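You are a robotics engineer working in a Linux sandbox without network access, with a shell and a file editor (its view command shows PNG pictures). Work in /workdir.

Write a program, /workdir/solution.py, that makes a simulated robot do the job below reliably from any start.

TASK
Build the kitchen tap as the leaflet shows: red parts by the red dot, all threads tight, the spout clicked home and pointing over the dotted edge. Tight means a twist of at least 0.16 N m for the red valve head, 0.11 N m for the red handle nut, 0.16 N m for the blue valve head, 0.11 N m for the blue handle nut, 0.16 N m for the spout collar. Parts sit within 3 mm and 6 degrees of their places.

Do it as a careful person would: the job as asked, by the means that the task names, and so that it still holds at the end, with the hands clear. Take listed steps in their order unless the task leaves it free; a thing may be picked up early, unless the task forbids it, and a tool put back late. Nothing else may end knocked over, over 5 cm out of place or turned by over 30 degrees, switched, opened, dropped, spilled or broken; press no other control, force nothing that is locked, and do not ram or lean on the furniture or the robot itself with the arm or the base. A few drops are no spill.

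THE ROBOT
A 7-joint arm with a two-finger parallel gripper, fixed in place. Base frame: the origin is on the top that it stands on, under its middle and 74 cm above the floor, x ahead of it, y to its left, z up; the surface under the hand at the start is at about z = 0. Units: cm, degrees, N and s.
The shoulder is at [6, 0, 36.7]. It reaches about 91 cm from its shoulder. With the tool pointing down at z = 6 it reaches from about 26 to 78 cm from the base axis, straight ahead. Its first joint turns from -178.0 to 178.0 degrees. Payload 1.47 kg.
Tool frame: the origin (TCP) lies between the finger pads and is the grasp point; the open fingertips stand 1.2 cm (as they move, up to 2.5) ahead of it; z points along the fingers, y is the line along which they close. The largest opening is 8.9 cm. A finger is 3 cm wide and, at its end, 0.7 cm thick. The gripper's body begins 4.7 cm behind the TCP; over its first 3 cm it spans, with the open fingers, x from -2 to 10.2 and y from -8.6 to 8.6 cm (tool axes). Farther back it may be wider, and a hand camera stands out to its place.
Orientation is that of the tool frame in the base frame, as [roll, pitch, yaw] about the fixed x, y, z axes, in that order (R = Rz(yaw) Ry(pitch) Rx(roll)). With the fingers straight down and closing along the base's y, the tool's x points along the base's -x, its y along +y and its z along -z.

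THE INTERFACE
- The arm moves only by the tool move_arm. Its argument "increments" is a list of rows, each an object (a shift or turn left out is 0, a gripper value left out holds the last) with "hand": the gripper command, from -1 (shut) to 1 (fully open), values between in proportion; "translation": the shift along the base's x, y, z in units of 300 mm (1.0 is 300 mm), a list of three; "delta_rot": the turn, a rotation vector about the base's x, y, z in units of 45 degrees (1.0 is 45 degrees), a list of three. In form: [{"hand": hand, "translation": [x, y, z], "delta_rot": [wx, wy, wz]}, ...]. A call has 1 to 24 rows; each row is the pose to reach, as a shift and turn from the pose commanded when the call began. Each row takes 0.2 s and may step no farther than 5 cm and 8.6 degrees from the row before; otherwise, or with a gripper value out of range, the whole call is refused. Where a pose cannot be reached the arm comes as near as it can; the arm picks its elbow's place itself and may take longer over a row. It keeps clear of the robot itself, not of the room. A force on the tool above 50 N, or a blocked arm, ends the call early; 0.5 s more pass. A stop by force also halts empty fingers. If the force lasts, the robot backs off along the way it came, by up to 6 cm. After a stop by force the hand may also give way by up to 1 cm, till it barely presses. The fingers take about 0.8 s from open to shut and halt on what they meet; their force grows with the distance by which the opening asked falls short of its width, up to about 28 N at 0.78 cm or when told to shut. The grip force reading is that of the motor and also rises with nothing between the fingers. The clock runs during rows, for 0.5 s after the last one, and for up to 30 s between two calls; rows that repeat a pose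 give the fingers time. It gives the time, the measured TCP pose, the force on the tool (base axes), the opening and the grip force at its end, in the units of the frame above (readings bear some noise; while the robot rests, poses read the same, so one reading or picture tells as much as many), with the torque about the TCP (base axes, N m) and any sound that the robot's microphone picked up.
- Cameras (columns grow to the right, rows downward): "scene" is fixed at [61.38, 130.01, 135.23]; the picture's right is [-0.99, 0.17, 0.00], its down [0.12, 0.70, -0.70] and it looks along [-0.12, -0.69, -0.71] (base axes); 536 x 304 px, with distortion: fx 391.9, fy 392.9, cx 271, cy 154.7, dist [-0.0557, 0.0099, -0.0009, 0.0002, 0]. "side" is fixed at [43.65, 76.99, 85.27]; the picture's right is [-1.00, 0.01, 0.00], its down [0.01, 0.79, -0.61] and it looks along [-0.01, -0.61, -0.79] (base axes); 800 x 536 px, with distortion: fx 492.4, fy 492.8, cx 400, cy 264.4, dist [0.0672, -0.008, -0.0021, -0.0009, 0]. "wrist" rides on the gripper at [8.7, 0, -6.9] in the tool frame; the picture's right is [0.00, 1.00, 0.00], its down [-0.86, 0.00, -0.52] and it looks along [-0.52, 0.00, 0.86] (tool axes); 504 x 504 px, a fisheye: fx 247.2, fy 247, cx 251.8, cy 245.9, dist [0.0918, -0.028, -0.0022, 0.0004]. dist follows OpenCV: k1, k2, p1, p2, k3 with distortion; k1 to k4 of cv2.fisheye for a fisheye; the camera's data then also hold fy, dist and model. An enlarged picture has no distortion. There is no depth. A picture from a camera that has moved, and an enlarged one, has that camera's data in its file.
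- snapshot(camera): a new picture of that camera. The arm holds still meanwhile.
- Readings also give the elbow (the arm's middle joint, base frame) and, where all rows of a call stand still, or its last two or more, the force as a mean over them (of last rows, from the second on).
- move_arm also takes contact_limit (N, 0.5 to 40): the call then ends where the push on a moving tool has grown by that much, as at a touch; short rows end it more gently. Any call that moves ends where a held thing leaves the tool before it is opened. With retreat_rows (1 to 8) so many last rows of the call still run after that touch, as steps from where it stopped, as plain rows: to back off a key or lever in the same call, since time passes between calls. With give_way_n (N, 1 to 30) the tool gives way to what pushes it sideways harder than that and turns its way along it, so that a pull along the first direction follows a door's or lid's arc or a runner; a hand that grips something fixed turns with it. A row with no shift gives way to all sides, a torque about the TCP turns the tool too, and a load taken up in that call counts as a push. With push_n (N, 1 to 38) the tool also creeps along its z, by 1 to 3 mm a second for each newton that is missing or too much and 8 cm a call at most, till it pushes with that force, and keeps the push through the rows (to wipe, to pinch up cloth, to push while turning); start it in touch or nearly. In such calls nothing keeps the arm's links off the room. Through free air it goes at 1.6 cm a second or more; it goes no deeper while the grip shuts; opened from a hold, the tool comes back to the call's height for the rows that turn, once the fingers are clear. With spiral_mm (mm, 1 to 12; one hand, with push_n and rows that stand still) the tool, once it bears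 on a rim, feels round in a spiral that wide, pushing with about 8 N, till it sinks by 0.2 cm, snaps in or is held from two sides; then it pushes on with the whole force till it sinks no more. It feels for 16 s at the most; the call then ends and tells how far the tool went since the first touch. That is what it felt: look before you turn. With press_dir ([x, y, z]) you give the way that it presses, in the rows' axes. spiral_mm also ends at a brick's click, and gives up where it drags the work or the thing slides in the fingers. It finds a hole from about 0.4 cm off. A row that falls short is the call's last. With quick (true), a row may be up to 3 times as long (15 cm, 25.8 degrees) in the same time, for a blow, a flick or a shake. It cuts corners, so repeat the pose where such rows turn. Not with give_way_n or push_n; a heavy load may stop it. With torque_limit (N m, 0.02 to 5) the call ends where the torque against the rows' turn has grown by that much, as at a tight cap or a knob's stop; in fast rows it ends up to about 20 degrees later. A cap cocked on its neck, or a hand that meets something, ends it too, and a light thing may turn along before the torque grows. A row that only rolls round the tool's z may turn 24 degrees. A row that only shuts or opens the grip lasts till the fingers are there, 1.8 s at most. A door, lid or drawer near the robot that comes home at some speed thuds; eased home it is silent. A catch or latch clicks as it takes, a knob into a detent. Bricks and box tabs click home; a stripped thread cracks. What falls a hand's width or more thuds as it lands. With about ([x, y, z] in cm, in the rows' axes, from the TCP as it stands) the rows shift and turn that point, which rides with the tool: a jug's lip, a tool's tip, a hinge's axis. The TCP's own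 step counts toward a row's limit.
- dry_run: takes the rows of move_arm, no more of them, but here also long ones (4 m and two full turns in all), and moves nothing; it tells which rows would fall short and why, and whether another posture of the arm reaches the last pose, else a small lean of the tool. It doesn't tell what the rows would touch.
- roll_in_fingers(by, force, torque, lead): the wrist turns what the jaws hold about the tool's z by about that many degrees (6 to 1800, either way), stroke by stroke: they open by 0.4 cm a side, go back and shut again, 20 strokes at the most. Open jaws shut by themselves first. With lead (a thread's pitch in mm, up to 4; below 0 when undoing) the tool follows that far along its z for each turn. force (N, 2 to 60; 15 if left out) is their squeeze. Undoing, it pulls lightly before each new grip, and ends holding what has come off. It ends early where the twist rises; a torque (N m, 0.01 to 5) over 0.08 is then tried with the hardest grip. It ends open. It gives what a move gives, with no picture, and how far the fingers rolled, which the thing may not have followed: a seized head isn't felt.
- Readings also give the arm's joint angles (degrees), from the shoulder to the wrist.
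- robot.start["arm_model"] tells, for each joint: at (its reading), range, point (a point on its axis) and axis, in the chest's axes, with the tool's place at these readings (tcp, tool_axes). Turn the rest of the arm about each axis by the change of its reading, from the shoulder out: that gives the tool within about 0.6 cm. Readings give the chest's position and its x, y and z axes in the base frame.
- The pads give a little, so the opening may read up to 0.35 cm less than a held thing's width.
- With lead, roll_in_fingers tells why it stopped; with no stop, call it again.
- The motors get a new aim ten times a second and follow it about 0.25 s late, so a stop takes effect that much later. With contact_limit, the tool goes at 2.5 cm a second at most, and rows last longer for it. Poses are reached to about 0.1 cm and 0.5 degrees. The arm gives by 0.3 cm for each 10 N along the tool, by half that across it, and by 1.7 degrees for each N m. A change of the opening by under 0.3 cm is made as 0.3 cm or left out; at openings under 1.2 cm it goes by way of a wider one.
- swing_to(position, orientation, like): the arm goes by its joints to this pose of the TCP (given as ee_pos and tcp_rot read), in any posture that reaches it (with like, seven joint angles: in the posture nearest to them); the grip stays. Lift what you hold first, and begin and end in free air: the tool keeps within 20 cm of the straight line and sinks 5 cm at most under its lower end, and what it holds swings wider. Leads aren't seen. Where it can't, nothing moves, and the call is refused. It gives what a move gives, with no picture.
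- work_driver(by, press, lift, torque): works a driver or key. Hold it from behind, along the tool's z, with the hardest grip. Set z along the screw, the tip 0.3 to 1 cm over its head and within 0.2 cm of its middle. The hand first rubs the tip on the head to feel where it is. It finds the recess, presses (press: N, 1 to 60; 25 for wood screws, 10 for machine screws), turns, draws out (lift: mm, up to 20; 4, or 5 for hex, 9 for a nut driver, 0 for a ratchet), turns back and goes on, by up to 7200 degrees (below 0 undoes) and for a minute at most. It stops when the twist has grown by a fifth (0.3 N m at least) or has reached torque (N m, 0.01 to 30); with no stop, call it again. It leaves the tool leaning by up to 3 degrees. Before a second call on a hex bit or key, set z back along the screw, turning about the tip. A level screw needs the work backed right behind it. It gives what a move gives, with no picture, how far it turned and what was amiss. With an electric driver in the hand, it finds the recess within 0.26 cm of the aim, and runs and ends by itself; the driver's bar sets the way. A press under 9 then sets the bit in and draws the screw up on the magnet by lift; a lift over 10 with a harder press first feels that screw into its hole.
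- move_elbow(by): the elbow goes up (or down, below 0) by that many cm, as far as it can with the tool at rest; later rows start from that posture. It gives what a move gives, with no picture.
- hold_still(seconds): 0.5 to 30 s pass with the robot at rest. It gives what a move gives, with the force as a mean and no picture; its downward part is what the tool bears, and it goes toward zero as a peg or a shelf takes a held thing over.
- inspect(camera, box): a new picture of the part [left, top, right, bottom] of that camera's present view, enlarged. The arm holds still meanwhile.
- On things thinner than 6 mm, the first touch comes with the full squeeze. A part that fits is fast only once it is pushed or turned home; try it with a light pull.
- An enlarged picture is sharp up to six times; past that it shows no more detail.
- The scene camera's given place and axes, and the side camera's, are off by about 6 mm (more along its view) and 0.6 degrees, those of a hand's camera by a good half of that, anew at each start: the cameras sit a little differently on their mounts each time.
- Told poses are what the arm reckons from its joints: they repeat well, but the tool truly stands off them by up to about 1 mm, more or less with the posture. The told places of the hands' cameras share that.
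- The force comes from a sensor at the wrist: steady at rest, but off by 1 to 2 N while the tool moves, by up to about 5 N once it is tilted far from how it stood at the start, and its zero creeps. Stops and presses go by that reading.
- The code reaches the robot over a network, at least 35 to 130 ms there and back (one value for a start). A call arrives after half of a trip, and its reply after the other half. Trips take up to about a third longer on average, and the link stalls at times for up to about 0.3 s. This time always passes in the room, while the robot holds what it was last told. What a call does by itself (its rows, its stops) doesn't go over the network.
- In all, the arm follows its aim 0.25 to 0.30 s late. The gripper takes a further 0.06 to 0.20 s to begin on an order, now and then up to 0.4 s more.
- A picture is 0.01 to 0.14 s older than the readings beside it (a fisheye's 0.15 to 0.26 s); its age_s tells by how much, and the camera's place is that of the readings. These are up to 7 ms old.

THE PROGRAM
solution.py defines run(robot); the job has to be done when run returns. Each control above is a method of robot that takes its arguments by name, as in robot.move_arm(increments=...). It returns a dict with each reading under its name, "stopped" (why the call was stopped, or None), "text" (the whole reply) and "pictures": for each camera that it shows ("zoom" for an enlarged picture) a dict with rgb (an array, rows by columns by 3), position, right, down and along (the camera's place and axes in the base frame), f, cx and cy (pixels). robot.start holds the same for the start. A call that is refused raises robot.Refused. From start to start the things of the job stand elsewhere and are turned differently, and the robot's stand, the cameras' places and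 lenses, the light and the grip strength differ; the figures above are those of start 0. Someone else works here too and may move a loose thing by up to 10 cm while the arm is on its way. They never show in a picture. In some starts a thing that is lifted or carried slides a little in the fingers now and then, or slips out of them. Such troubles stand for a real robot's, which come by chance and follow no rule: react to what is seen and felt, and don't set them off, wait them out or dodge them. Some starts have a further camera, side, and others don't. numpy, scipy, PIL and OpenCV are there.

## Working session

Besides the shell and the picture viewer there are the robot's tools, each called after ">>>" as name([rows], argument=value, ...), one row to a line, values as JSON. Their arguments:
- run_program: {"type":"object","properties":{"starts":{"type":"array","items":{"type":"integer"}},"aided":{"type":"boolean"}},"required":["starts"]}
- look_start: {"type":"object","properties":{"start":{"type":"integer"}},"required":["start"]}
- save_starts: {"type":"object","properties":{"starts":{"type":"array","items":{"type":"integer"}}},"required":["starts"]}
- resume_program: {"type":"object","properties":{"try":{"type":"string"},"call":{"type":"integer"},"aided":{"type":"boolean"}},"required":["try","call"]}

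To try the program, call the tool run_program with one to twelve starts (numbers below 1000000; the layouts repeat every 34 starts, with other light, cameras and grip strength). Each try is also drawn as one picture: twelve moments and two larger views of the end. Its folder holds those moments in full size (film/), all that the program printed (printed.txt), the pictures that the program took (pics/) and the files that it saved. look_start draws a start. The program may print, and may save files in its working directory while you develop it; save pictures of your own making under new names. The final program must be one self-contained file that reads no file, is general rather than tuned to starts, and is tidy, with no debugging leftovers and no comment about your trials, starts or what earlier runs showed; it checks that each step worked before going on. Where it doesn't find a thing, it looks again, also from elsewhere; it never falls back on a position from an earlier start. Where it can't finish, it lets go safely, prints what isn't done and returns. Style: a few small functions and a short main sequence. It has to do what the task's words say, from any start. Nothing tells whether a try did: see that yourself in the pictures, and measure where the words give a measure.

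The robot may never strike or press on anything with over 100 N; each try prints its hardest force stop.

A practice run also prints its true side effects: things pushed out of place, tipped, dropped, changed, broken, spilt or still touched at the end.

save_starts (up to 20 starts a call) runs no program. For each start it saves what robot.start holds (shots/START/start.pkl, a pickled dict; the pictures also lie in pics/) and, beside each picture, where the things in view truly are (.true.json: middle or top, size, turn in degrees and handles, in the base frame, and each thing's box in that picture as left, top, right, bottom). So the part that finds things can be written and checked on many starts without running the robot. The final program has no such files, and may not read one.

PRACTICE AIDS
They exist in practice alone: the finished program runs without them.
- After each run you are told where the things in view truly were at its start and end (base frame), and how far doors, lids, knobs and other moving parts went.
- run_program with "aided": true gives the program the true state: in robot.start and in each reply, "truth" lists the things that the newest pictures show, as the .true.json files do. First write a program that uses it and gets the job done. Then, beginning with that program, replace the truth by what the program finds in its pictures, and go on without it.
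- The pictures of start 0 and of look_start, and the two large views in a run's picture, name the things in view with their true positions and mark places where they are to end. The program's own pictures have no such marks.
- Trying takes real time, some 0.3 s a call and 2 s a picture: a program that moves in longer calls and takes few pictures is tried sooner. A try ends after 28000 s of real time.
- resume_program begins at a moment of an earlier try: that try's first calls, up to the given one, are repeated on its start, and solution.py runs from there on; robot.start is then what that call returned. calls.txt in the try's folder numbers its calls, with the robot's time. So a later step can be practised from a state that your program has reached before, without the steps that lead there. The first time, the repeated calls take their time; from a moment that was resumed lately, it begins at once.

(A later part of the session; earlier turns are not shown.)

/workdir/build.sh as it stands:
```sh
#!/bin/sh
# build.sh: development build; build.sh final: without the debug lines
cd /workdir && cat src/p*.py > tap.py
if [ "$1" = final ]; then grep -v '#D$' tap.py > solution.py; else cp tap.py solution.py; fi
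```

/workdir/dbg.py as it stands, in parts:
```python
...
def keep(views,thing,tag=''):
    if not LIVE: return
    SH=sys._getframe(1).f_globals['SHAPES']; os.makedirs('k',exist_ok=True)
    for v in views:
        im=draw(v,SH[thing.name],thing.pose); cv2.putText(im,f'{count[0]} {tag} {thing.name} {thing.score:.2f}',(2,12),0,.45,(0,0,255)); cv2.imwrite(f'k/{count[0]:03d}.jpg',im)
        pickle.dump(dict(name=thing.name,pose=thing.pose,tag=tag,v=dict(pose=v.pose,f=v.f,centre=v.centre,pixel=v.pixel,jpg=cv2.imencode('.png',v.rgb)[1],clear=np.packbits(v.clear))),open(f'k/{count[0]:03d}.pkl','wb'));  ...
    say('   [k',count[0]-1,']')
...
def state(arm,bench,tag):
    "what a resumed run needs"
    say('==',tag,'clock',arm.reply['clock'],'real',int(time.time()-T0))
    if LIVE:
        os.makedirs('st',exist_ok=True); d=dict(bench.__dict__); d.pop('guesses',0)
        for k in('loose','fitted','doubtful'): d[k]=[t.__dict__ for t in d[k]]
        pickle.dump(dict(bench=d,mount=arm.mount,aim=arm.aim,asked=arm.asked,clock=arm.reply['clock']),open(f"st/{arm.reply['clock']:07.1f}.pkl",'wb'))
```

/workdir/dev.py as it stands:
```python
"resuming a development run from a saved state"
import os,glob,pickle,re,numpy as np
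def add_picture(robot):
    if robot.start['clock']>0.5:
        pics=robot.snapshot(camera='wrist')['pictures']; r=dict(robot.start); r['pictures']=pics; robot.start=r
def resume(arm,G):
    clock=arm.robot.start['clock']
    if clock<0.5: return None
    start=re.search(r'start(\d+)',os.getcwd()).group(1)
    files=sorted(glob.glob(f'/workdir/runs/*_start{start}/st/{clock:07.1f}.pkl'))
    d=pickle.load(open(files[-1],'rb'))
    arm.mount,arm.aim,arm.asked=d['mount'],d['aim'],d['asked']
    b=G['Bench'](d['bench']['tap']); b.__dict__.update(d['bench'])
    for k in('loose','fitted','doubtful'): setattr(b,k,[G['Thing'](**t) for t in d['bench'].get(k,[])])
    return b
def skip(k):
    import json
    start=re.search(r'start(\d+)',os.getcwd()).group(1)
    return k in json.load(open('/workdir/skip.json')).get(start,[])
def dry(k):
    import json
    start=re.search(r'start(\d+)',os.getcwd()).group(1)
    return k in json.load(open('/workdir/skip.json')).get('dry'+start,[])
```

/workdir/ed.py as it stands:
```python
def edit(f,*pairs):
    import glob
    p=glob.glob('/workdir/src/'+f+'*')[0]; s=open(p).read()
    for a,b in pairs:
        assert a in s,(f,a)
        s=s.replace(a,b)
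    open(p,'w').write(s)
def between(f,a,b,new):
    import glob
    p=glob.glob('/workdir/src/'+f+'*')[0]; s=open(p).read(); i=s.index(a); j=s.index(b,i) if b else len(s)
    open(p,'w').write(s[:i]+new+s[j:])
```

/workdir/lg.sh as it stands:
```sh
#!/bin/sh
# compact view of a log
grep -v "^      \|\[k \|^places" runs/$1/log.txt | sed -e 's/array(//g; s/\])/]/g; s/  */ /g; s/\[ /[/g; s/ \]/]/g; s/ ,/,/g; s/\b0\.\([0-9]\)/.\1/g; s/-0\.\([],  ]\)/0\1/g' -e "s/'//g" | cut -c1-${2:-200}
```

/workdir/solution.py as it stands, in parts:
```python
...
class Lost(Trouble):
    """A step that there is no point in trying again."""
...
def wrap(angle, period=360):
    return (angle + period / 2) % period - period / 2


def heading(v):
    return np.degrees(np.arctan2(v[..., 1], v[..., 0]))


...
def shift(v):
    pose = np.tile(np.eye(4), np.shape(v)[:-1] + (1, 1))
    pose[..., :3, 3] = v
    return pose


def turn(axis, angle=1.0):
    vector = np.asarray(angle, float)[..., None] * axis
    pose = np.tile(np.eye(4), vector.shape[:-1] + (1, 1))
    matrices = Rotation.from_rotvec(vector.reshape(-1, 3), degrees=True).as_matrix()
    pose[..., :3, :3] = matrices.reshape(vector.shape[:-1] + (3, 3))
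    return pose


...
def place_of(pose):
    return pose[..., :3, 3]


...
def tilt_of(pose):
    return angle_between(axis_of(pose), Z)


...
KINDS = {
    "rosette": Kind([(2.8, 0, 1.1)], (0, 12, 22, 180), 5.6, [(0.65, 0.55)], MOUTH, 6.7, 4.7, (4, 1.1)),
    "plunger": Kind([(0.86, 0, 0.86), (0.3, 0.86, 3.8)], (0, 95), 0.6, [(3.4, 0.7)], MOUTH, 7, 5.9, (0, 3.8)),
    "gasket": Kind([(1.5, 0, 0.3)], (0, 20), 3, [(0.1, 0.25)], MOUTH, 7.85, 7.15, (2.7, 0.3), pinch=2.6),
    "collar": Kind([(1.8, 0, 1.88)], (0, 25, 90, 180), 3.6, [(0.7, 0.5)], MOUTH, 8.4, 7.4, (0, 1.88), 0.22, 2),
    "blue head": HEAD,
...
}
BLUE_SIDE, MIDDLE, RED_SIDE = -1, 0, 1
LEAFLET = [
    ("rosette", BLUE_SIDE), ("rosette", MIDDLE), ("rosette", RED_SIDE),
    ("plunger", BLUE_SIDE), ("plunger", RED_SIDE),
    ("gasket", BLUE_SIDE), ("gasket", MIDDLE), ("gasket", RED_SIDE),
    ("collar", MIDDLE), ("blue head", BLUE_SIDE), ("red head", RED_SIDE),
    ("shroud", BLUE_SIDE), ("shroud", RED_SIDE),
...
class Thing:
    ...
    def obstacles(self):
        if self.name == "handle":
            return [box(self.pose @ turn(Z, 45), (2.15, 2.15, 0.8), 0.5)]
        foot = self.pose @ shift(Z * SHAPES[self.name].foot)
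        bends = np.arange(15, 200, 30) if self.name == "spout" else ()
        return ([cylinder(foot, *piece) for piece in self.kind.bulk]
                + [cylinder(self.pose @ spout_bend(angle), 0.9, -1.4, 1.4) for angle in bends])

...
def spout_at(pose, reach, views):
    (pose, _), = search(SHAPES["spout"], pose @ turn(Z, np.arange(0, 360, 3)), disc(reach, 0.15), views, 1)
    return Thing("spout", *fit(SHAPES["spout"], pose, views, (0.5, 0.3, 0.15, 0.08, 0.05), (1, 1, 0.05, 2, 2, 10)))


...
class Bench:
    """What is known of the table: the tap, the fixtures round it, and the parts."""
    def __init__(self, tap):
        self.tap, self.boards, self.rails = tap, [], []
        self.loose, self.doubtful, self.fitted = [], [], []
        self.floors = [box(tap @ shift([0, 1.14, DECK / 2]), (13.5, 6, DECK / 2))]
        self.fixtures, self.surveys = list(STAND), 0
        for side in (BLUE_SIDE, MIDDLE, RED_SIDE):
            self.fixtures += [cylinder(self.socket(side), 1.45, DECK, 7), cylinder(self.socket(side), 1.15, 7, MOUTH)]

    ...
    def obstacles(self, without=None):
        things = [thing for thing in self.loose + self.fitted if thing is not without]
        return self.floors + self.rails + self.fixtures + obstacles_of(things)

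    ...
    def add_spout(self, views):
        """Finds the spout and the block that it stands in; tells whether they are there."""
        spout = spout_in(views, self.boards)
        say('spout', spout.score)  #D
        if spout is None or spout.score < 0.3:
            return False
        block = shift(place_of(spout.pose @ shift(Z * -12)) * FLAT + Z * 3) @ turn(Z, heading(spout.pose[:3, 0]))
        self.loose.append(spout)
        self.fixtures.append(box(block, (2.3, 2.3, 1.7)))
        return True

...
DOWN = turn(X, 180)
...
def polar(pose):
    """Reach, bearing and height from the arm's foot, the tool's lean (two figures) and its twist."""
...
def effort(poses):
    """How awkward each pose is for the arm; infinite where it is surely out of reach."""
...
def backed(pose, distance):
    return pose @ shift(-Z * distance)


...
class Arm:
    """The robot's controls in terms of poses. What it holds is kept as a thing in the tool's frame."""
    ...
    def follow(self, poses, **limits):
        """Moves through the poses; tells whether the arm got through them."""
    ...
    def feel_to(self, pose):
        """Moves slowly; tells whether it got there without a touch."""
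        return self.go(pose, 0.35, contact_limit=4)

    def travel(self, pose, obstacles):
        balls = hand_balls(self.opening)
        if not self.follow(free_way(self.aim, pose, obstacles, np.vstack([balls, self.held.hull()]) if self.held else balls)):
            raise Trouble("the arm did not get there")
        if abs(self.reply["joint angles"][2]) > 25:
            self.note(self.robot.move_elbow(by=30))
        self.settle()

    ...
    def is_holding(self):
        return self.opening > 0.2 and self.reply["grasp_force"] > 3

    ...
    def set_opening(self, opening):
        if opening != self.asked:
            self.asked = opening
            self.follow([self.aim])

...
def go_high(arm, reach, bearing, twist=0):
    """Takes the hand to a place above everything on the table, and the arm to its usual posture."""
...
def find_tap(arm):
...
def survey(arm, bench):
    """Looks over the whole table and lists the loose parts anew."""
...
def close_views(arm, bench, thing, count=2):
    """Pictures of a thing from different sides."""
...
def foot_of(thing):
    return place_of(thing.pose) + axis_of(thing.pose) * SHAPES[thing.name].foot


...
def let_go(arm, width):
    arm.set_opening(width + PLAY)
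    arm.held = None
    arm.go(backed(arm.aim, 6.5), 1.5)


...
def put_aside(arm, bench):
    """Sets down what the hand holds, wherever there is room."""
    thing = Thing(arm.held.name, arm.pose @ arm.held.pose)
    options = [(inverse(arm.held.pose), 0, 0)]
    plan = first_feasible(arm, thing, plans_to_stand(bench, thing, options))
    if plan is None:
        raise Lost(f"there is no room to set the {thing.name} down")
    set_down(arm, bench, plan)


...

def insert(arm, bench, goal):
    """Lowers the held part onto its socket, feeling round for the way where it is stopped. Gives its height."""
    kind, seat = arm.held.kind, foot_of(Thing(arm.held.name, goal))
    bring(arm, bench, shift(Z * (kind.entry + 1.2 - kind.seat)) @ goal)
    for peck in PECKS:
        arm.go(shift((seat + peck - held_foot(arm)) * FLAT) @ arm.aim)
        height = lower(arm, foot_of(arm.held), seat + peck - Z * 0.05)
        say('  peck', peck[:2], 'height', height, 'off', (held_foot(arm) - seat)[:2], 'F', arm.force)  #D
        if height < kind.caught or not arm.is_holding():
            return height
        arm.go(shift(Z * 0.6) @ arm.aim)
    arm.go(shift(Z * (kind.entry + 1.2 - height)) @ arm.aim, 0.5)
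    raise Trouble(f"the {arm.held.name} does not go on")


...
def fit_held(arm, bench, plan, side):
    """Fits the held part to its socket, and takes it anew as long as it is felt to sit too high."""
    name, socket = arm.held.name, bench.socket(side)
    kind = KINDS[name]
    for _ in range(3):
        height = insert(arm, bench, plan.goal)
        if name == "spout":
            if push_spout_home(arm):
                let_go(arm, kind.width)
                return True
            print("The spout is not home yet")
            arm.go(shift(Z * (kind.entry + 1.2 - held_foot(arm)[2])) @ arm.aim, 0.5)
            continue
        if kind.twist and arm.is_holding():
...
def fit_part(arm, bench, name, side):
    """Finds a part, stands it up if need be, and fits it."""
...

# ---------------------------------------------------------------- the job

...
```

```bash
cd /workdir && ./py - <<'E'
from ed import *
edit('p2',("""BLUE_SIDE, MIDDLE, RED_SIDE = -1, 0, 1
""","""SPOUT_IN_BLOCK = dataclasses.replace(KINDS["spout"], entry=4.7, caught=3.5, seat=1.2)
BLUE_SIDE, MIDDLE, RED_SIDE = -1, 0, 1
SIDES = {BLUE_SIDE: "by the blue dot", MIDDLE: "in the middle", RED_SIDE: "by the red dot"}
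"""))
edit('p4',("self.tap, self.boards, self.rails = tap, [], []","self.tap, self.boards, self.rails, self.holder = tap, [], [], None"),
("""        self.loose.append(spout)
""","""        self.holder = spout.pose
        self.loose.append(spout)
"""))
edit('p8',('''    """Sets down what the hand holds, wherever there is room."""
    thing =''','''    """Sets down what the hand holds, wherever there is room; the spout goes back into its block."""
    if arm.held.name == "spout":
        insert(arm, bench, bench.holder, SPOUT_IN_BLOCK)
        let_go(arm, SPOUT_IN_BLOCK.width)
        return bench.loose.append(Thing("spout", bench.holder))
    thing ='''),
('''def insert(arm, bench, goal):
    """Lowers the held part onto its socket, feeling round for the way where it is stopped. Gives its height."""
    kind, seat = arm.held.kind, foot_of(Thing(arm.held.name, goal))
''','''def insert(arm, bench, goal, kind):
    """Lowers the held part onto its socket, feeling round for the way where it is stopped. Gives its height."""
    seat = foot_of(Thing(arm.held.name, goal))
'''),
("insert(arm, bench, plan.goal)","insert(arm, bench, plan.goal, kind)"))
between('p8','# ---------------------------------------------------------------- the job',None,'''def aim_spout(arm, bench):
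    """Looks where the fitted spout points, and swivels it by its bow till that is over the dotted edge."""
    spout, seat = bench.fitted[-1], bench.seat("spout", MIDDLE)
    for _ in range(4):
        views = close_views(arm, bench, spout)
        seen = spout_at(seat, 0.3, views)
        error = wrap(heading(seen.pose[:3, 0]) - heading(seat[:3, 0]))
        say('  spout points', error, place_of(seen.pose - seat), tilt_of(seen.pose), seen.score)  #D
        keep(views, seen)  #D
        if seen.score < 0.2:
            continue
        if abs(error) < 2.5:
            return
        spout.pose = seat @ turn(Z, error)
        holds = shift([5, 0, 6.7]) @ turn(Z, [0, 180]) @ DOWN
        hold = holds[effort(seat @ holds).argmin()]
        arm.set_opening(spout.kind.width + 2)
        arm.travel(backed(spout.pose @ hold, 5), bench.obstacles())
        if arm.feel_to(spout.pose @ hold):
            arm.set_opening(spout.kind.width + 0.1)
            arm.follow(seat @ turn(Z, np.linspace(error, 0, int(abs(error) / 2) + 2)) @ hold, contact_limit=15)
        let_go(arm, spout.kind.width)
    raise Lost("the spout is not seen to point over the dotted edge")


# ---------------------------------------------------------------- the job

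def withdraw(arm, bench):
    """Leaves the hand empty and high above the table."""
    try:
        if arm.held and arm.is_holding():
            put_aside(arm, bench)
    except (Trouble, arm.robot.Refused):
        arm.feel_to(shift(-Z * arm.pose[2, 3]) @ arm.aim)
    try:
        if arm.pose[2, 3] < 22:
            let_go(arm, arm.opening)
        go_high(arm, 35, polar(arm.aim)[1])
    except (Trouble, arm.robot.Refused) as trouble:
        print("The hand is not quite clear:", trouble)


def run(robot):
    import dev; dev.add_picture(robot)  #D
    arm, bench = Arm(robot), None
    bench = dev.resume(arm, globals())  #D
    try:
        if bench: return dev.go_on(arm, bench, globals())  #D
        bench = Bench(find_tap(arm))
        survey(arm, bench)
        return dev.go_on(arm, bench, globals())  #D
        for name, side in LEAFLET:
            fit_part(arm, bench, name, side)
        aim_spout(arm, bench)
        print("The tap is built.")
    except (Trouble, robot.Refused) as trouble:
        left = [f"{name} {SIDES[side]}" for name, side in LEAFLET[len(bench.fitted) if bench else 0:]]
        print(f"Cannot finish: {trouble}. Not done: {', '.join(left) or 'pointing the spout'}.")
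    withdraw(arm, bench)
''')
E
cat >> dev.py <<'E'
def go_on(arm,bench,G):
    from dbg import state
    try:
        for name, side in G['LEAFLET'][len(bench.fitted):]:
            state(arm, bench, f'{name} {side}')
            if skip(len(bench.fitted)): bench.fitted.append(G['Thing'](name, G['shift'](-G['Z'] * 50))); continue
            G['fit_part'](arm, bench, name, side)
        state(arm, bench, 'aim')
        if bench.fitted[-1].pose[2,3]>0: G['aim_spout'](arm,bench)
        state(arm, bench, 'end')
    except RuntimeError as e: return print(e)
    print('BUILT'); G['withdraw'](arm,bench)
E
./build.sh final && python3 -c "import ast;ast.parse(open('/workdir/solution.py').read())" && ./build.sh && echo '{}' > skip.json && echo -n "7000 10" > limit.txt; free -m; df -h /workdir | tail -1; du -sh runs
```

```text
               total        used        free      shared  buff/cache   available
Mem:            3984         355        3395          13         463        3629
Swap:              0           0           0
/dev/vda        252G  3.6G   78G   5% /
2.0G	runs
```

>>> run_program(starts=[34,36,38,39,41,45,46,47,59,61])

```text
start 34: the program ran to its end; ended at 2248 s after 1443 calls; force stops 0; side effects: none; picture: runs/018_start34/film.png
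truly, at the start (base frame, cm): chrome rosette middle [41.8, 43.0, 0.6], turned 83.0 degrees; fibre gasket middle [52.5, 28.4, 2.2], turned -135.0 degrees; chrome rosette middle [26.9, 21.2, 0.6], turned 96.0 degrees; fibre gasket middle [47.2, 23.1, 2.2], turned -135.0 degrees; chrome rosette middle [50.9, 4.5, 1.8], turned 82.0 degrees; fibre gasket middle [41.9, 17.8, 2.2], turned -135.0 degrees; valve plunger middle [53.5, 12.5, 3.1], turned -144.0 degrees; chrome shroud middle [34.0, -25.3, 2.8], turned -157.0 degrees; cross handle middle [16.8, -18.5, 2.0], turned -135.0 degrees; valve plunger middle [51.9, 20.2, 3.1], turned -166.0 degrees; chrome shroud middle [10.2, -43.6, 3.3], turned 42.0 degrees; cross handle middle [10.5, -24.9, 2.0], turned -135.0 degrees; red valve head middle [35.0, 4.5, 1.3], turned -82.0 degrees; red handle nut middle [28.6, -2.1, 0.8], turned -2.0 degrees; blue valve head middle [43.6, 12.4, 2.3], turned 52.0 degrees; spout collar middle [22.9, -36.2, 1.0], turned 36.0 degrees
truly, at the end (base frame, cm): chrome rosette middle [43.3, -2.2, 5.3], turned 38.0 degrees; fibre gasket middle [36.9, -8.6, 7.3], turned 180.0 degrees; chrome rosette middle [36.9, -8.5, 5.3], turned 36.0 degrees; fibre gasket middle [30.5, -14.9, 7.3], turned 165.0 degrees; chrome rosette middle [30.6, -15.0, 5.3], turned 48.0 degrees; fibre gasket middle [43.3, -2.2, 7.3], turned -165.0 degrees; valve plunger middle [30.6, -15.0, 7.8], turned 171.0 degrees; chrome shroud middle [30.5, -14.9, 8.6], turned -141.0 degrees; cross handle middle [43.3, -2.2, 12.3], turned -46.0 degrees; valve plunger middle [43.4, -2.3, 7.8], turned 164.0 degrees; chrome shroud middle [43.3, -2.3, 8.6], turned 135.0 degrees; cross handle middle [30.6, -14.9, 12.3], turned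 -135.0 degrees; red valve head middle [43.3, -2.3, 10.7], turned -87.0 degrees; red handle nut middle [43.3, -2.3, 13.9], turned -135.0 degrees; blue valve head middle [30.5, -15.0, 10.7], turned -74.0 degrees; blue handle nut middle [30.5, -15.0, 13.9], turned -110.0 degrees
The shroud is not home yet
Trying again: the spout is no longer where it was
Looking for the spout again
BUILT

start 36: the program ran to its end; ended at 830 s after 671 calls; force stops 0; side effects: none; picture: runs/018_start36/film.png
truly, at the start (base frame, cm): chrome rosette middle [33.6, 59.2, 1.3], turned -4.0 degrees; fibre gasket middle [17.0, 52.2, 2.2], turned -90.0 degrees; chrome rosette middle [25.0, 62.8, 0.6], turned 47.0 degrees; fibre gasket middle [17.0, 44.7, 2.2], turned -90.0 degrees; chrome rosette middle [33.0, 36.2, 1.8], turned -90.0 degrees; fibre gasket middle [17.0, 37.2, 2.2], turned -90.0 degrees; valve plunger middle [25.0, 47.9, 3.1], turned -90.0 degrees; chrome shroud middle [39.9, -21.3, 3.3], turned 16.0 degrees; cross handle middle [25.0, -6.2, 2.0], turned -90.0 degrees; valve plunger middle [22.0, 43.0, 3.1], turned 99.0 degrees; chrome shroud middle [31.6, -15.4, 4.0], turned -177.0 degrees; cross handle middle [25.0, -15.2, 2.0], turned -90.0 degrees; red valve head middle [12.1, 35.1, 1.2], turned -84.0 degrees; red handle nut middle [19.2, 22.7, 0.8], turned -118.0 degrees; blue valve head middle [23.8, 37.6, 2.3], turned -108.0 degrees; blue handle nut middle [17.3, -13.2, 2.0], turned -90.0 degrees
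truly, at the end (base frame, cm): chrome rosette middle [32.3, 15.0, 5.3], turned -64.0 degrees; fibre gasket middle [32.3, 24.0, 7.9], turned -113.0 degrees; chrome rosette middle [32.3, 24.1, 5.3], turned 17.0 degrees; fibre gasket middle [32.2, 15.0, 7.3], turned -135.0 degrees; chrome rosette middle [32.1, 6.0, 5.3], turned -135.0 degrees; fibre gasket middle [32.2, 6.0, 7.3], turned -165.0 degrees; valve plunger middle [32.1, 6.0, 7.8], turned -150.0 degrees; chrome shroud middle [39.9, -21.3, 3.3], turned 16.0 degrees; cross handle middle [25.0, -6.2, 2.0], turned -90.0 degrees; valve plunger middle [32.3, 24.0, 7.8], turned 53.0 degrees; chrome shroud middle [31.6, -15.4, 4.0], turned -177.0 degrees; cross handle middle [25.0, -15.2, 2.0], turned -90.0 degrees; red valve head middle [12.1, 35.2, 1.3], turned -83.0 degrees; red handle nut middle [19.2, 22.7, 0.8], turned -118.0 degrees; blue valve head middle [23.8, 37.6, 2.3], turned -108.0 degrees; blue handle nut middle [17.3, -13.2, 2.0], turned -90.0 degrees
The gasket is not home yet
Trying again: the fingers did not close on the gasket
Looking for the gasket again
Looking for the gasket again
Looking for the gasket again
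Cannot finish: the gasket is nowhere to be seen. Not done: gasket by the red dot, collar in the middle, blue head by the blue dot, red head by the red dot, shroud by the blue dot, shroud by the red dot, handle by the blue dot, handle by the red dot, blue nut by the blue dot, red nut by the red dot, spout in the middle.

start 38: the program ran to its end; ended at 3120 s after 2562 calls; force stops 0; side effects: none; picture: runs/018_start38/film.png
truly, at the start (base frame, cm): chrome rosette middle [16.2, 34.9, 1.3], turned -168.0 degrees; fibre gasket middle [17.0, 57.2, 2.2], turned -90.0 degrees; chrome rosette middle [7.0, 42.8, 0.6], turned 44.0 degrees; fibre gasket middle [17.0, 49.7, 2.2], turned -90.0 degrees; chrome rosette middle [7.0, 65.8, 0.6], turned -179.0 degrees; fibre gasket middle [17.0, 42.2, 2.2], turned -90.0 degrees; valve plunger middle [22.9, 50.9, 3.1], turned -118.0 degrees; chrome shroud middle [36.9, -4.1, 4.0], turned -89.0 degrees; cross handle middle [25.0, -1.2, 2.0], turned -90.0 degrees; valve plunger middle [25.0, 46.5, 3.1], turned -90.0 degrees; chrome shroud middle [37.4, -12.1, 4.0], turned -120.0 degrees; cross handle middle [25.0, -10.2, 2.0], turned -90.0 degrees; red valve head middle [32.7, 55.6, 2.3], turned -132.0 degrees; red handle nut middle [23.4, -26.3, 0.8], turned -46.0 degrees; blue valve head middle [25.0, 40.5, 4.5], turned -90.0 degrees; blue handle nut middle [17.3, -8.2, 2.0], turned -90.0 degrees
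truly, at the end (base frame, cm): chrome rosette middle [32.2, 29.0, 5.3], turned 148.0 degrees; fibre gasket middle [32.2, 11.0, 7.3], turned -135.0 degrees; chrome rosette middle [32.2, 11.0, 5.3], turned -15.0 degrees; fibre gasket middle [32.2, 20.0, 7.3], turned -134.0 degrees; chrome rosette middle [32.2, 20.0, 5.3], turned 121.0 degrees; fibre gasket middle [32.2, 29.0, 7.3], turned -120.0 degrees; valve plunger middle [32.2, 11.0, 7.8], turned -163.0 degrees; chrome shroud middle [32.2, 29.0, 8.6], turned -29.0 degrees; cross handle middle [32.2, 11.0, 12.3], turned -1.0 degrees; valve plunger middle [32.1, 29.0, 7.8], turned -119.0 degrees; chrome shroud middle [32.2, 11.0, 8.6], turned -15.0 degrees; cross handle middle [32.2, 29.0, 12.3], turned -90.0 degrees; red valve head middle [32.2, 29.0, 10.7], turned -125.0 degrees; red handle nut middle [32.2, 29.0, 13.9], turned 15.0 degrees; blue valve head middle [32.2, 11.0, 10.7], turned 65.0 degrees; blue handle nut middle [32.2, 11.0, 13.9], turned -56.0 degrees
The spout is not home yet
The spout is not home yet
The spout is not home yet
Trying again: the spout does not go home
Looking for the spout again
Trying again: the boards, the leaflet and the spout are not all to be seen
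Looking for the spout again
Trying again: the boards, the leaflet and the spout are not all to be seen
Looking for the spout again
Trying again: the boards, the leaflet and the spout are not all to be seen
Looking for the spout again
Trying again: the boards, the leaflet and the spout are not all to be seen
Looking for the spout again
Trying again: the boards, the leaflet and the spout are not all to be seen
Looking for the spout again
Trying again: the boards, the leaflet and the spout are not all to be seen
Looking for the spout again
Trying again: the boards, the leaflet and the spout are not all to be seen
Looking for the spout again
Trying again: the boards, the leaflet and the spout are not all to be seen
Looking for the spout again
Trying again: the boards, the leaflet and the spout are not all to be seen
dev limit

start 39: the program ran to its end; ended at 2277 s after 1486 calls; force stops 0; side effects: none; picture: runs/018_start39/film.png
truly, at the start (base frame, cm): chrome rosette middle [59.9, 14.0, 1.8], turned -140.0 degrees; fibre gasket middle [48.9, 25.6, 2.2], turned -140.0 degrees; chrome rosette middle [23.3, 6.4, 0.6], turned -175.0 degrees; fibre gasket middle [43.1, 20.7, 2.2], turned -140.0 degrees; chrome rosette middle [53.8, 6.8, 1.8], turned 70.0 degrees; fibre gasket middle [37.4, 15.9, 2.2], turned -140.0 degrees; valve plunger middle [52.4, 16.9, 3.1], turned 51.0 degrees; chrome shroud middle [21.4, -38.2, 2.8], turned 176.0 degrees; cross handle middle [13.3, -22.1, 2.0], turned -135.0 degrees; valve plunger middle [46.1, 14.5, 3.1], turned 8.0 degrees; chrome shroud middle [28.3, -31.9, 2.8], turned 84.0 degrees; cross handle middle [6.9, -28.4, 2.0], turned -135.0 degrees; red valve head middle [54.5, 30.3, 1.1],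 turned 39.0 degrees; red handle nut middle [14.0, -43.1, 0.8], turned 6.0 degrees; blue valve head middle [41.7, 5.5, 2.3], turned -137.0 degrees; blue handle nut middle [2.9, -21.6, 2.0], turned -135.0 degrees
truly, at the end (base frame, cm): chrome rosette middle [33.4, -12.2, 5.3], turned 174.0 degrees; fibre gasket middle [27.0, -18.5, 7.3], turned 146.0 degrees; chrome rosette middle [39.8, -5.8, 5.3], turned 151.0 degrees; fibre gasket middle [39.8, -5.8, 7.3], turned 175.0 degrees; chrome rosette middle [27.0, -18.5, 5.3], turned 9.0 degrees; fibre gasket middle [33.4, -12.1, 7.3], turned 161.0 degrees; valve plunger middle [27.0, -18.5, 7.8], turned -19.0 degrees; chrome shroud middle [27.0, -18.5, 8.6], turned -153.0 degrees; cross handle middle [39.7, -5.8, 12.3], turned -45.0 degrees; valve plunger middle [39.8, -5.8, 7.8], turned -22.0 degrees; chrome shroud middle [39.7, -5.8, 8.6], turned 129.0 degrees; cross handle middle [27.0, -18.5, 12.3], turned -136.0 degrees; red valve head middle [39.7, -5.8, 10.7], turned 19.0 degrees; red handle nut middle [39.7, -5.8, 13.9], turned 50.0 degrees; blue valve head middle [27.0, -18.5, 10.7], turned 167.0 degrees; blue handle nut middle [27.0, -18.5, 13.9], turned -126.0 degrees
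Trying again: the arm did not get there
Trying again: the arm did not get there
Trying again: the arm did not get there
Trying again: the arm did not get there
Trying again: it found no way there; nothing moved
Trying again: the arm did not get there
Trying again: there is no room to take the red head
BUILT

start 41: the program ran to its end; ended at 582 s after 466 calls; force stops 0; side effects: none; picture: runs/018_start41/film.png
truly, at the start (base frame, cm): chrome rosette middle [70.3, 32.1, 0.6], turned -33.0 degrees; fibre gasket middle [56.0, 32.0, 2.2], turned -135.0 degrees; chrome rosette middle [55.2, 8.5, 1.8], turned -79.0 degrees; fibre gasket middle [50.7, 26.7, 2.2], turned -135.0 degrees; chrome rosette middle [29.6, 13.0, 0.6], turned 113.0 degrees; fibre gasket middle [45.4, 21.4, 2.2], turned -135.0 degrees; valve plunger middle [58.3, 20.6, 3.1], turned -149.0 degrees; chrome shroud middle [26.5, -31.9, 2.8], turned -147.0 degrees; cross handle middle [20.4, -15.0, 2.0], turned -135.0 degrees; valve plunger middle [55.4, 26.0, 3.1], turned 28.0 degrees; chrome shroud middle [41.2, -17.5, 2.8], turned 23.0 degrees; cross handle middle [14.0, -21.4, 2.0], turned -135.0 degrees; red valve head middle [65.8, 37.9, 1.3], turned 9.0 degrees; red handle nut middle [0.9, -27.5, 1.3], turned -157.0 degrees; blue valve head middle [49.9, 14.5, 4.5], turned -135.0 degrees; blue handle nut middle [10.0, -14.5, 2.0], turned -135.0 degrees
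truly, at the end (base frame, cm): chrome rosette middle [40.5, -5.1, 5.3], turned -78.0 degrees; fibre gasket middle [56.0, 32.0, 2.2], turned -135.0 degrees; chrome rosette middle [34.1, -11.4, 5.3], turned -109.0 degrees; fibre gasket middle [50.7, 26.7, 2.2], turned -135.0 degrees; chrome rosette middle [45.3, 3.3, 7.3], turned 73.0 degrees; fibre gasket middle [45.4, 21.4, 2.2], turned -135.0 degrees; valve plunger middle [58.3, 20.6, 3.1], turned -149.0 degrees; chrome shroud middle [26.5, -31.9, 2.8], turned -147.0 degrees; cross handle middle [20.4, -15.0, 2.0], turned -135.0 degrees; valve plunger middle [55.4, 26.0, 3.1], turned 28.0 degrees; chrome shroud middle [41.2, -17.5, 2.8], turned 23.0 degrees; cross handle middle [14.0, -21.4, 2.0], turned -135.0 degrees; red valve head middle [65.8, 37.9, 1.3], turned 9.0 degrees; red handle nut middle [0.9, -27.5, 1.3], turned -157.0 degrees; blue valve head middle [49.9, 14.5, 4.5], turned -135.0 degrees; blue handle nut middle [10.0, -14.5, 2.0], turned -135.0 degrees
Trying again: the arm did not get there
Looking for the rosette again
Looking for the rosette again
Looking for the rosette again
Cannot finish: the rosette is nowhere to be seen. Not done: rosette by the red dot, plunger by the blue dot, plunger by the red dot, gasket by the blue dot, gasket in the middle, gasket by the red dot, collar in the middle, blue head by the blue dot, red head by the red dot, shroud by the blue dot, shroud by the red dot, handle by the blue dot, handle by the red dot, blue nut by the blue dot, red nut by the red dot, spout in the middle.

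start 45: the program ran to its end; ended at 893 s after 782 calls; force stops 0; side effects: none; picture: runs/018_start45/film.png
truly, at the start (base frame, cm): chrome rosette middle [32.3, 5.4, 1.8], turned -86.0 degrees; chrome rosette middle [35.9, 16.9, 0.6], turned -118.0 degrees; chrome rosette middle [11.8, -22.0, 0.6], turned -66.0 degrees; fibre gasket middle [17.0, -7.8, 2.2], turned -90.0 degrees; valve plunger middle [27.7, -4.6, 3.1], turned -21.0 degrees; chrome shroud middle [41.5, -63.1, 2.8], turned -123.0 degrees; cross handle middle [25.0, -51.2, 2.0], turned -90.0 degrees; valve plunger middle [23.7, -0.1, 3.1], turned 3.0 degrees; chrome shroud middle [40.4, -46.0, 2.1], turned 126.0 degrees; cross handle middle [25.0, -60.2, 2.0], turned -90.0 degrees; red valve head middle [22.6, 16.3, 1.3], turned 167.0 degrees; red handle nut middle [20.4, -76.6, 0.8], turned 5.0 degrees; blue valve head middle [25.0, -9.5, 4.5], turned -90.0 degrees; blue handle nut middle [17.3, -58.2, 2.0], turned -90.0 degrees; spout collar middle [27.5, -73.7, 1.7], turned -140.0 degrees; swan neck spout middle [28.5, -68.4, 10.9], turned -90.0 degrees
truly, at the end (base frame, cm): chrome rosette middle [32.2, -21.0, 5.3], turned -146.0 degrees; fibre gasket middle [32.3, -39.0, 7.3], turned 120.0 degrees; chrome rosette middle [32.3, -39.0, 5.3], turned 137.0 degrees; fibre gasket middle [17.0, -0.3, 2.2], turned -90.0 degrees; chrome rosette middle [32.3, -30.0, 5.3], turned -35.0 degrees; fibre gasket middle [32.2, -30.0, 7.3], turned 46.0 degrees; valve plunger middle [32.2, -21.0, 7.8], turned -51.0 degrees; chrome shroud middle [41.5, -63.1, 2.8], turned -123.0 degrees; cross handle middle [25.0, -51.2, 2.0], turned -90.0 degrees; valve plunger middle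 [32.3, -39.0, 7.8], turned -55.0 degrees; chrome shroud middle [40.4, -46.0, 2.1], turned 126.0 degrees; cross handle middle [25.0, -60.2, 2.0], turned -90.0 degrees; red valve head middle [22.6, 16.3, 1.3], turned 167.0 degrees; red handle nut middle [20.4, -76.6, 0.8], turned 5.0 degrees; blue valve head middle [25.0, -9.5, 4.5], turned -90.0 degrees; blue handle nut middle [17.3, -58.2, 2.0], turned -90.0 degrees
Trying again: there is no room to take the gasket
Trying again: there is no room to take the gasket
Trying again: there is no room to take the gasket
Trying again: there is no room to take the gasket
Trying again: there is no room to take the gasket
Trying again: there is no room to take the gasket
Trying again: there is no room to take the gasket
Trying again: there is no room to take the gasket
Trying again: there is no room to take the gasket
Trying again: there is no room to take the gasket
dev limit

start 46: the program ran to its end; ended at 767 s after 677 calls; force stops 0; side effects: none; picture: runs/018_start46/film.png
truly, at the start (base frame, cm): chrome rosette middle [32.3, 63.0, 1.8], turned -15.0 degrees; fibre gasket middle [17.0, 67.2, 2.2], turned -90.0 degrees; chrome rosette middle [0.9, 71.5, 0.6], turned 41.0 degrees; fibre gasket middle [17.0, 59.7, 2.2], turned -90.0 degrees; chrome rosette middle [4.0, 48.8, 0.6], turned 64.0 degrees; fibre gasket middle [17.0, 52.2, 2.2], turned -90.0 degrees; valve plunger middle [25.0, 62.9, 3.1], turned -90.0 degrees; chrome shroud middle [40.7, -5.4, 2.8], turned -157.0 degrees; cross handle middle [25.0, 8.8, 2.0], turned -90.0 degrees; valve plunger middle [25.0, 56.5, 3.1], turned -90.0 degrees; chrome shroud middle [35.2, 9.8, 4.0], turned 83.0 degrees; cross handle middle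 [25.0, -0.2, 2.0], turned -90.0 degrees; red valve head middle [26.4, 77.1, 1.3], turned -88.0 degrees; red handle nut middle [41.4, 4.4, 0.8], turned -51.0 degrees; blue valve head middle [25.0, 50.5, 4.5], turned -90.0 degrees; blue handle nut middle [17.3, 1.8, 2.0], turned -90.0 degrees
truly, at the end (base frame, cm): chrome rosette middle [32.3, 39.0, 5.3], turned -2.0 degrees; fibre gasket middle [32.2, 21.0, 7.3], turned -120.0 degrees; chrome rosette middle [32.2, 30.0, 5.3], turned -3.0 degrees; fibre gasket middle [32.1, 30.0, 7.3], turned -120.0 degrees; chrome rosette middle [32.2, 21.0, 5.3], turned 19.0 degrees; fibre gasket middle [32.2, 39.0, 7.3], turned -105.0 degrees; valve plunger middle [32.3, 39.0, 7.8], turned -105.0 degrees; chrome shroud middle [40.7, -5.4, 2.8], turned -157.0 degrees; cross handle middle [25.0, 8.8, 2.0], turned -90.0 degrees; valve plunger middle [32.2, 21.0, 7.8], turned -120.0 degrees; chrome shroud middle [35.2, 9.8, 4.0], turned 83.0 degrees; cross handle middle [25.0, -0.2, 2.0], turned -90.0 degrees; red valve head middle [26.4, 77.1, 1.3], turned -88.0 degrees; red handle nut middle [41.4, 4.4, 0.8], turned -51.0 degrees; blue valve head middle [25.0, 50.5, 4.5], turned -90.0 degrees; blue handle nut middle [17.3, 1.8, 2.0], turned -90.0 degrees
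Trying again: the rosette is no longer where it was
Looking for the rosette again
Trying again: the arm did not get there
Trying again: there is no free way for the arm
Trying again: there is no free way for the arm
Trying again: there is no free way for the arm
Trying again: there is no free way for the arm
Trying again: there is no free way for the arm
Trying again: there is no free way for the arm
Trying again: there is no free way for the arm
Trying again: there is no free way for the arm
dev limit

start 47: the program ran to its end; ended at 2022 s after 1270 calls; force stops 0; side effects: none; picture: runs/018_start47/film.png
truly, at the start (base frame, cm): chrome rosette middle [70.7, 35.1, 1.8], turned 96.0 degrees; fibre gasket middle [66.0, 42.8, 2.2], turned -134.0 degrees; chrome rosette middle [73.2, 47.0, 1.2], turned 6.0 degrees; fibre gasket middle [60.9, 37.4, 2.2], turned -134.0 degrees; chrome rosette middle [42.5, 17.0, 0.6], turned 129.0 degrees; fibre gasket middle [55.7, 32.0, 2.2], turned -134.0 degrees; valve plunger middle [67.5, 29.4, 3.1], turned -159.0 degrees; chrome shroud middle [9.4, -19.9, 2.8], turned 129.0 degrees; cross handle middle [31.0, -4.4, 2.0], turned -135.0 degrees; valve plunger middle [64.0, 32.6, 3.1], turned -39.0 degrees; chrome shroud middle [44.1, -15.3, 2.8], turned -21.0 degrees; cross handle middle [24.6, -10.7, 2.0], turned -135.0 degrees; red valve head middle [51.1, 22.8, 1.3], turned 47.0 degrees; red handle nut middle [38.0, 8.1, 0.8], turned 116.0 degrees; blue valve head middle [63.7, 23.9, 2.3], turned -79.0 degrees; blue handle nut middle [20.6, -3.9, 2.0], turned -135.0 degrees
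truly, at the end (base frame, cm): chrome rosette middle [51.1, 5.5, 5.3], turned 66.0 degrees; fibre gasket middle [44.7, -0.8, 7.3], turned -166.0 degrees; chrome rosette middle [44.7, -0.8, 5.3], turned -27.0 degrees; fibre gasket middle [51.1, 5.5, 7.3], turned -165.0 degrees; chrome rosette middle [57.5, 11.9, 5.3], turned 128.0 degrees; fibre gasket middle [57.4, 11.9, 7.3], turned -150.0 degrees; valve plunger middle [44.7, -0.8, 7.8], turned 171.0 degrees; chrome shroud middle [57.4, 11.9, 8.6], turned -142.0 degrees; cross handle middle [44.7, -0.9, 12.3], turned -135.0 degrees; valve plunger middle [57.4, 11.9, 7.8], turned -55.0 degrees; chrome shroud middle [44.7, -0.8, 8.6], turned -6.0 degrees; cross handle middle [57.5, 11.9, 12.3], turned -135.0 degrees; red valve head middle [57.4, 11.9, 10.7], turned -12.0 degrees; red handle nut middle [57.4, 11.9, 13.9], turned 134.0 degrees; blue valve head middle [44.7, -0.8, 10.7], turned -26.0 degrees; blue handle nut middle [44.7, -0.8, 13.9], turned -161.0 degrees
BUILT

start 59: the program ran to its end; ended at 1622 s after 1201 calls; force stops 0; side effects: none; picture: runs/018_start59/film.png
truly, at the start (base frame, cm): chrome rosette middle [72.5, 24.0, 1.6], turned 41.0 degrees; fibre gasket middle [56.0, 32.0, 2.2], turned -135.0 degrees; chrome rosette middle [51.0, 10.8, 1.8], turned 46.0 degrees; fibre gasket middle [50.7, 26.7, 2.2], turned -135.0 degrees; chrome rosette middle [31.7, 11.7, 0.6], turned 162.0 degrees; fibre gasket middle [45.4, 21.4, 2.2], turned -135.0 degrees; valve plunger middle [56.4, 15.5, 3.1], turned 100.0 degrees; chrome shroud middle [37.9, -22.6, 2.8], turned 174.0 degrees; cross handle middle [20.4, -15.0, 2.0], turned -135.0 degrees; valve plunger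 middle [51.4, 20.3, 3.1], turned 88.0 degrees; chrome shroud middle [-0.7, -31.0, 2.8], turned -159.0 degrees; cross handle middle [14.0, -21.3, 2.0], turned -135.0 degrees; red valve head middle [38.2, 23.5, 1.5], turned 57.0 degrees; red handle nut middle [29.0, -28.1, 0.8], turned -10.0 degrees; blue valve head middle [46.9, 17.2, 2.3], turned 134.0 degrees; blue handle nut middle [10.0, -14.5, 2.0], turned -135.0 degrees
truly, at the end (base frame, cm): chrome rosette middle [34.1, -11.5, 5.3], turned 9.0 degrees; fibre gasket middle [34.1, -11.5, 7.3], turned 179.0 degrees; chrome rosette middle [40.5, -5.2, 5.3], turned -44.0 degrees; fibre gasket middle [46.8, 1.3, 7.3], turned -165.0 degrees; chrome rosette middle [46.9, 1.2, 5.3], turned 134.0 degrees; fibre gasket middle [40.5, -5.1, 7.2], turned 150.0 degrees; valve plunger middle [34.1, -11.4, 7.8], turned 67.0 degrees; chrome shroud middle [34.1, -11.5, 8.6], turned -172.0 degrees; cross handle middle [34.1, -11.5, 12.3], turned -135.0 degrees; valve plunger middle [46.9, 1.2, 7.8], turned 58.0 degrees; chrome shroud middle [46.8, 1.2, 8.6], turned -54.0 degrees; cross handle middle [46.9, 1.2, 12.3], turned -135.0 degrees; red valve head middle [46.8, 1.3, 10.7], turned 148.0 degrees; red handle nut middle [29.0, -28.1, 0.8], turned -10.0 degrees; blue valve head middle [34.1, -11.4, 10.7], turned 172.0 degrees; blue handle nut middle [10.0, -14.5, 2.0], turned -135.0 degrees
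Trying again: there is no room to take the blue nut
Trying again: there is no room to take the blue nut
Trying again: there is no room to take the blue nut
Trying again: there is no room to take the blue nut
Trying again: there is no room to take the blue nut
Trying again: there is no room to take the blue nut
Trying again: there is no room to take the blue nut
Trying again: there is no room to take the blue nut
Trying again: there is no room to take the blue nut
Trying again: there is no room to take the blue nut
dev limit

start 61: the program ran to its end; ended at 686 s after 606 calls; force stops 0; side effects: none; picture: runs/018_start61/film.png
truly, at the start (base frame, cm): chrome rosette middle [66.5, 19.3, 1.8], turned 164.0 degrees; fibre gasket middle [66.6, 42.6, 2.2], turned -135.0 degrees; chrome rosette middle [43.4, 17.5, 0.6], turned 131.0 degrees; fibre gasket middle [61.3, 37.3, 2.2], turned -135.0 degrees; chrome rosette middle [42.6, 33.0, 0.6], turned -158.0 degrees; fibre gasket middle [56.0, 32.0, 2.2], turned -135.0 degrees; valve plunger middle [66.1, 35.6, 3.1], turned -5.0 degrees; chrome shroud middle [17.2, -28.6, 2.0], turned -55.0 degrees; cross handle middle [31.0, -4.4, 2.0], turned -135.0 degrees; valve plunger middle [67.8, 31.1, 3.1], turned 48.0 degrees; chrome shroud middle [42.4, -14.9, 2.8], turned 85.0 degrees; cross handle middle [24.6, -10.7, 2.0], turned -135.0 degrees; red valve head middle [48.0, 38.6, 1.3], turned -149.0 degrees; red handle nut middle [48.0, 26.4, 0.8], turned 116.0 degrees; blue valve head middle [62.7, 25.2, 2.3], turned -3.0 degrees; blue handle nut middle [20.6, -3.9, 2.0], turned -135.0 degrees
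truly, at the end (base frame, cm): chrome rosette middle [44.8, -0.8, 5.3], turned 150.0 degrees; fibre gasket middle [44.8, -0.8, 7.3], turned -165.0 degrees; chrome rosette middle [57.5, 12.0, 5.3], turned 128.0 degrees; fibre gasket middle [61.3, 37.3, 2.2], turned -135.0 degrees; chrome rosette middle [51.1, 5.6, 5.3], turned 157.0 degrees; fibre gasket middle [51.1, 5.5, 7.3], turned -165.0 degrees; valve plunger middle [57.4, 12.0, 7.8], turned 7.0 degrees; chrome shroud middle [17.2, -28.6, 2.0], turned -55.0 degrees; cross handle middle [31.0, -4.4, 2.0], turned -135.0 degrees; valve plunger middle [44.8, -0.8, 7.8], turned 18.0 degrees; chrome shroud middle [42.4, -14.9, 2.8], turned 85.0 degrees; cross handle middle [24.6, -10.7, 2.0], turned -135.0 degrees; red valve head middle [48.0, 38.6, 1.3], turned -149.0 degrees; red handle nut middle [48.0, 26.4, 0.8], turned 116.0 degrees; blue valve head middle [62.7, 25.2, 2.3], turned -3.0 degrees; blue handle nut middle [20.6, -3.9, 2.0], turned -135.0 degrees
Trying again: the arm did not get there
Trying again: there is no room to take the gasket
Trying again: there is no room to take the gasket
Trying again: there is no room to take the gasket
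Trying again: there is no room to take the gasket
Trying again: there is no room to take the gasket
Trying again: there is no room to take the gasket
Trying again: there is no room to take the gasket
Trying again: there is no room to take the gasket
Trying again: there is no room to take the gasket
dev limit
```

```bash
cd /workdir; for s in 41 61; do echo "--- $s"; ./lg.sh 018_start$s 220 | grep -B7 -A6 -m1 "TROUBLE"; done; echo --- 46;  ./lg.sh 018_start46 220 | grep -B7 -A3 "TROUBLE the arm did"; echo --- 39;  ./lg.sh 018_start39 220 | grep -B3 -A1 "TROUBLE" | head -60
```

```text
--- 41
 felt rosette 4.7 off [.05 -.01] open 4.0
== rosette 1 clock 213.5 real 472
 examined rosette [5.2 20.44 .54] [(rosette, .67, 0, .04), (rosette, .49, 179, .05), (collar, .16, 23, .63), (collar, .15, 167, .43)]
 bedded .61 [0. 0. .01] .67 .67
 last look [29.61 13.02 .55] moved [.03 -.02 -.01] .68 hold [0 0. 1.74] tool [26.96 28.88 2.29 -.16 -.22 1.14] True
 gripped 5.56 27.9 off [-.08 -.05 .01] F [-.2 -.9 3.3]
 short stopped in row 12: the held thing left the tool; the commanded pose is now the measured one 
TROUBLE the arm did not get there [-10.5, 11.7, 11.9, 142.0, -6.0, 26.4, 6.2]
 swing from [14.5, 27.4, 27.5, 74.6, -12.1, 80.7, -18.0]
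 swung to [33.8, 25.6, .8, 74.1, -.4, 80.5, -24.9] None
 swing from [-36.7, -45.0, -41.2, 135.4, -28.0, 82.5, 3.1]
 swung to [-93.1, -31.3, .5, 137.0, .2, 74.1, -25.0] None
 examined rosette [37.27 15.05 .9] [(gasket, .61, 0, 1.3), (gasket, .61, 1, 1.29), (red nut, .24, 173, .74)]
 bedded .97 [0 .01 -.01] .61 .62
--- 61
 felt plunger 5.89 off [.03 -.02] open .0
== plunger 1 clock 336.0 real 719
 examined plunger [31.94 10.42 3.32] [(plunger, .52, 0, .39)]
 bedded .89 [0. .04 .07] .52 .49
 last look [66.18 35.62 2.98] moved [0. -.02 -.04] .35 hold [-.19 -.11 3.27] tool [69.71 30.61 6.25 .14 -7.04 -.57] True
 gripped .6 27.3 off [0. -.15 .02] F [.2 .4 .5]
 short stopped in row 6: the held thing left the tool; the commanded pose is now the measured one 
TROUBLE the arm did not get there [13.9, 37.5, 9.9, 99.3, -9.5, 37.2, 5.1]
 examined plunger [29.18 9.03 3.15] [(plunger, .43, 2, .28)]
 bedded 2.69 [-.01 .03 .02] .43 .41
 last look [65.14 32.51 3.11] moved [-.07 .01 .06] .66 hold [0. 0. 3.28] tool [67.49 28.8 6.39 .1 .04 -28.86] True
 gripped .6 26.7 off [-.09 -.03 .12] F [-.1 .7 .4]
 in hand ([-.04, 0, .03], [0, 0., 0.], .36) ([-.29, 0, .68], [0, 12., 0.], .34) 
 peck [0. 0.] height 5.87 off [-.02 -.01] F [.4 .3 .4]
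--- 46
 felt gasket 7.07 off [.01 .01] open 2.69
== collar 0 clock 686.9 real 1188
 examined collar [-47.08 -.96 1.06] [(collar, .31, 1, .13), (collar, .21, 16, .35), (handle, .14, 8, .87), (handle, .15, 9, .6)]
 bedded 1.76 [0 .02 -.01] .31 .3
 last look [32.99 -17.05 .96] moved [.01 -.01 .01] .62 hold [0. 0. 1.71] tool [31.93 -32.29 2.68 .17 .16 -12.76] True
 gripped 3.58 27.7 off [.02 -.04 -.02] F [.2 -.2 -.4]
 short stopped in row 4: the held thing left the tool; the commanded pose is now the measured one 
TROUBLE the arm did not get there [-.8, -8.0, -28.5, 158.3, -6.8, 28.8, 16.7]
 swing from [47.2, 27.3, 25.5, 74.3, -11.6, 81.0, 31.7]
 swung to [64.3, 25.6, 1.4, 74.1, -.5, 80.3, 25.4] None
TROUBLE there is no free way for the arm [64.2, 25.6, 1.5, 74.2, -.6, 80.3, 25.4]
--- 39
 last look [59.84 13.96 1.72] moved [0 0. .01] .74 hold [0 0. 1.74] tool [55.62 14.54 3.46 -.09 -.15 .47] True
 gripped 5.56 27.2 off [-.03 .01 .04] F [-.2 -.3 -.4]
 short stopped in row 2: the held thing left the tool; the commanded pose is now the measured one 
TROUBLE the arm did not get there [4.4, 39.6, 10.6, 107.2, -12.5, 33.8, 8.1]
 examined rosette [37.31 -.24 1.61] [(rosette, .65, 0, .1), (rosette, .39, 173, .11), (collar, .23, 13, .67), (collar, .16, 27, 1.72)]
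--
 last look [23.23 6.38 .58] moved [-.02 .01 .01] .66 hold [.21 .06 1.83] tool [18.57 20.24 2.41 .87 6.58 -5.21] True
 gripped 5.52 27.7 off [-.05 .05 -.02] F [-.2 -.1 .1]
 short stopped in row 4: the held thing left the tool; the commanded pose is now the measured one 
TROUBLE the arm did not get there [7.6, -28.0, 18.1, 179.4, 17.1, 35.3, -6.5]
 swing from [-62.5, 15.6, -40.3, 92.6, 10.1, 75.6, 18.2]
--
 last look [52.27 16.9 3.1] moved [-.01 .01 .01] .67 hold [0 0. 3.28] tool [49.26 20.06 6.39 .12 .12 -5.06] True
 gripped .6 27.0 off [-.04 .09 -.05] F [-.1 -.6 .2]
 short stopped in row 7: the held thing left the tool; the commanded pose is now the measured one 
TROUBLE the arm did not get there [-15.6, 12.7, 16.1, 138.0, -6.0, 30.1, 8.6]
 swing from [-62.3, -10.0, -33.3, 117.0, -5.9, 71.6, 5.0]
--
 last look [9.15 -36.04 2.16] moved [.01 -.01 .01] .66 hold [.3 .53 1.94] tool [35.67 -84.43 4.1 -27.04 -38. -35.64] False
 gripped 3.6 28.1 off [-.01 -.07 .09] F [-.9 .2 -.5]
 short None out of reach, approached as far as the arm can: row 7 (row 7: joint 2, 7 at its end (1 is at the shoulder); short by 1.2 cm and .0 degrees)
TROUBLE the arm did not get there [15.8, -115.8, -69.9, 156.9, 94.0, -75.9, -175.4]
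 dry [15.8, -115.8, -69.9, 156.9, 94.0, -75.9, -175.4] [[32. -64. 22. 34. -30. 49.]
--
 in hand ([-.06, .01, -.07], [0, 0, 0], .2) ([-.3, .01, .08], [0, 1., 0], .71) SLID
 set down [.02 -.09 .12] at [-23.77 -2.71 2.26] .18
 swing from [2.2, 44.4, -108.6, 111.6, -138.4, -86.7, 132.2]
TROUBLE it found no way there; nothing moved [2.2, 44.4, -108.6, 111.6, -138.4, -86.7, 132.2]
 swing from [2.2, 44.4, -108.6, 111.6, -138.3, -86.7, 132.2]
--
 last look [53.31 14.47 4.47] moved [0 .01 .01] .44 hold [0 0. .33] tool [49.47 17.01 4.8 -.09 -.01 -2.02] True
 gripped 3.04 27.6 off [-.09 .06 .09] F [-1.2 -.7 1.3]
 short stopped in row 10: the held thing left the tool; the commanded pose is now the measured one heard: thud
TROUBLE the arm did not get there [25.4, 9.8, -32.8, 143.6, 12.3, 28.2, -6.5]
 swing from [-4.1, -44.1, -39.9, 135.6, -27.0, 81.8, 2.1]
--
== red head 1 clock 1253.8 real 2086
 examined red head [44.99 15.12 1.02] [(red head, .4, 102, .16), (red head, .42, 100, .18), (handle, .11, 8, 1.93)]
 bedded 100.7 [0. -.04 2.32] .42 .05
TROUBLE there is no room to take the red head [29.2, 21.4, 8.3, 136.1, -19.2, 8.3, 15.6]
 examined red head [44.82 15.1 .98] [(red head, .49, 103, .11), (red head, .41, 102, .18), (handle, .11, 179, 2.16)]
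```

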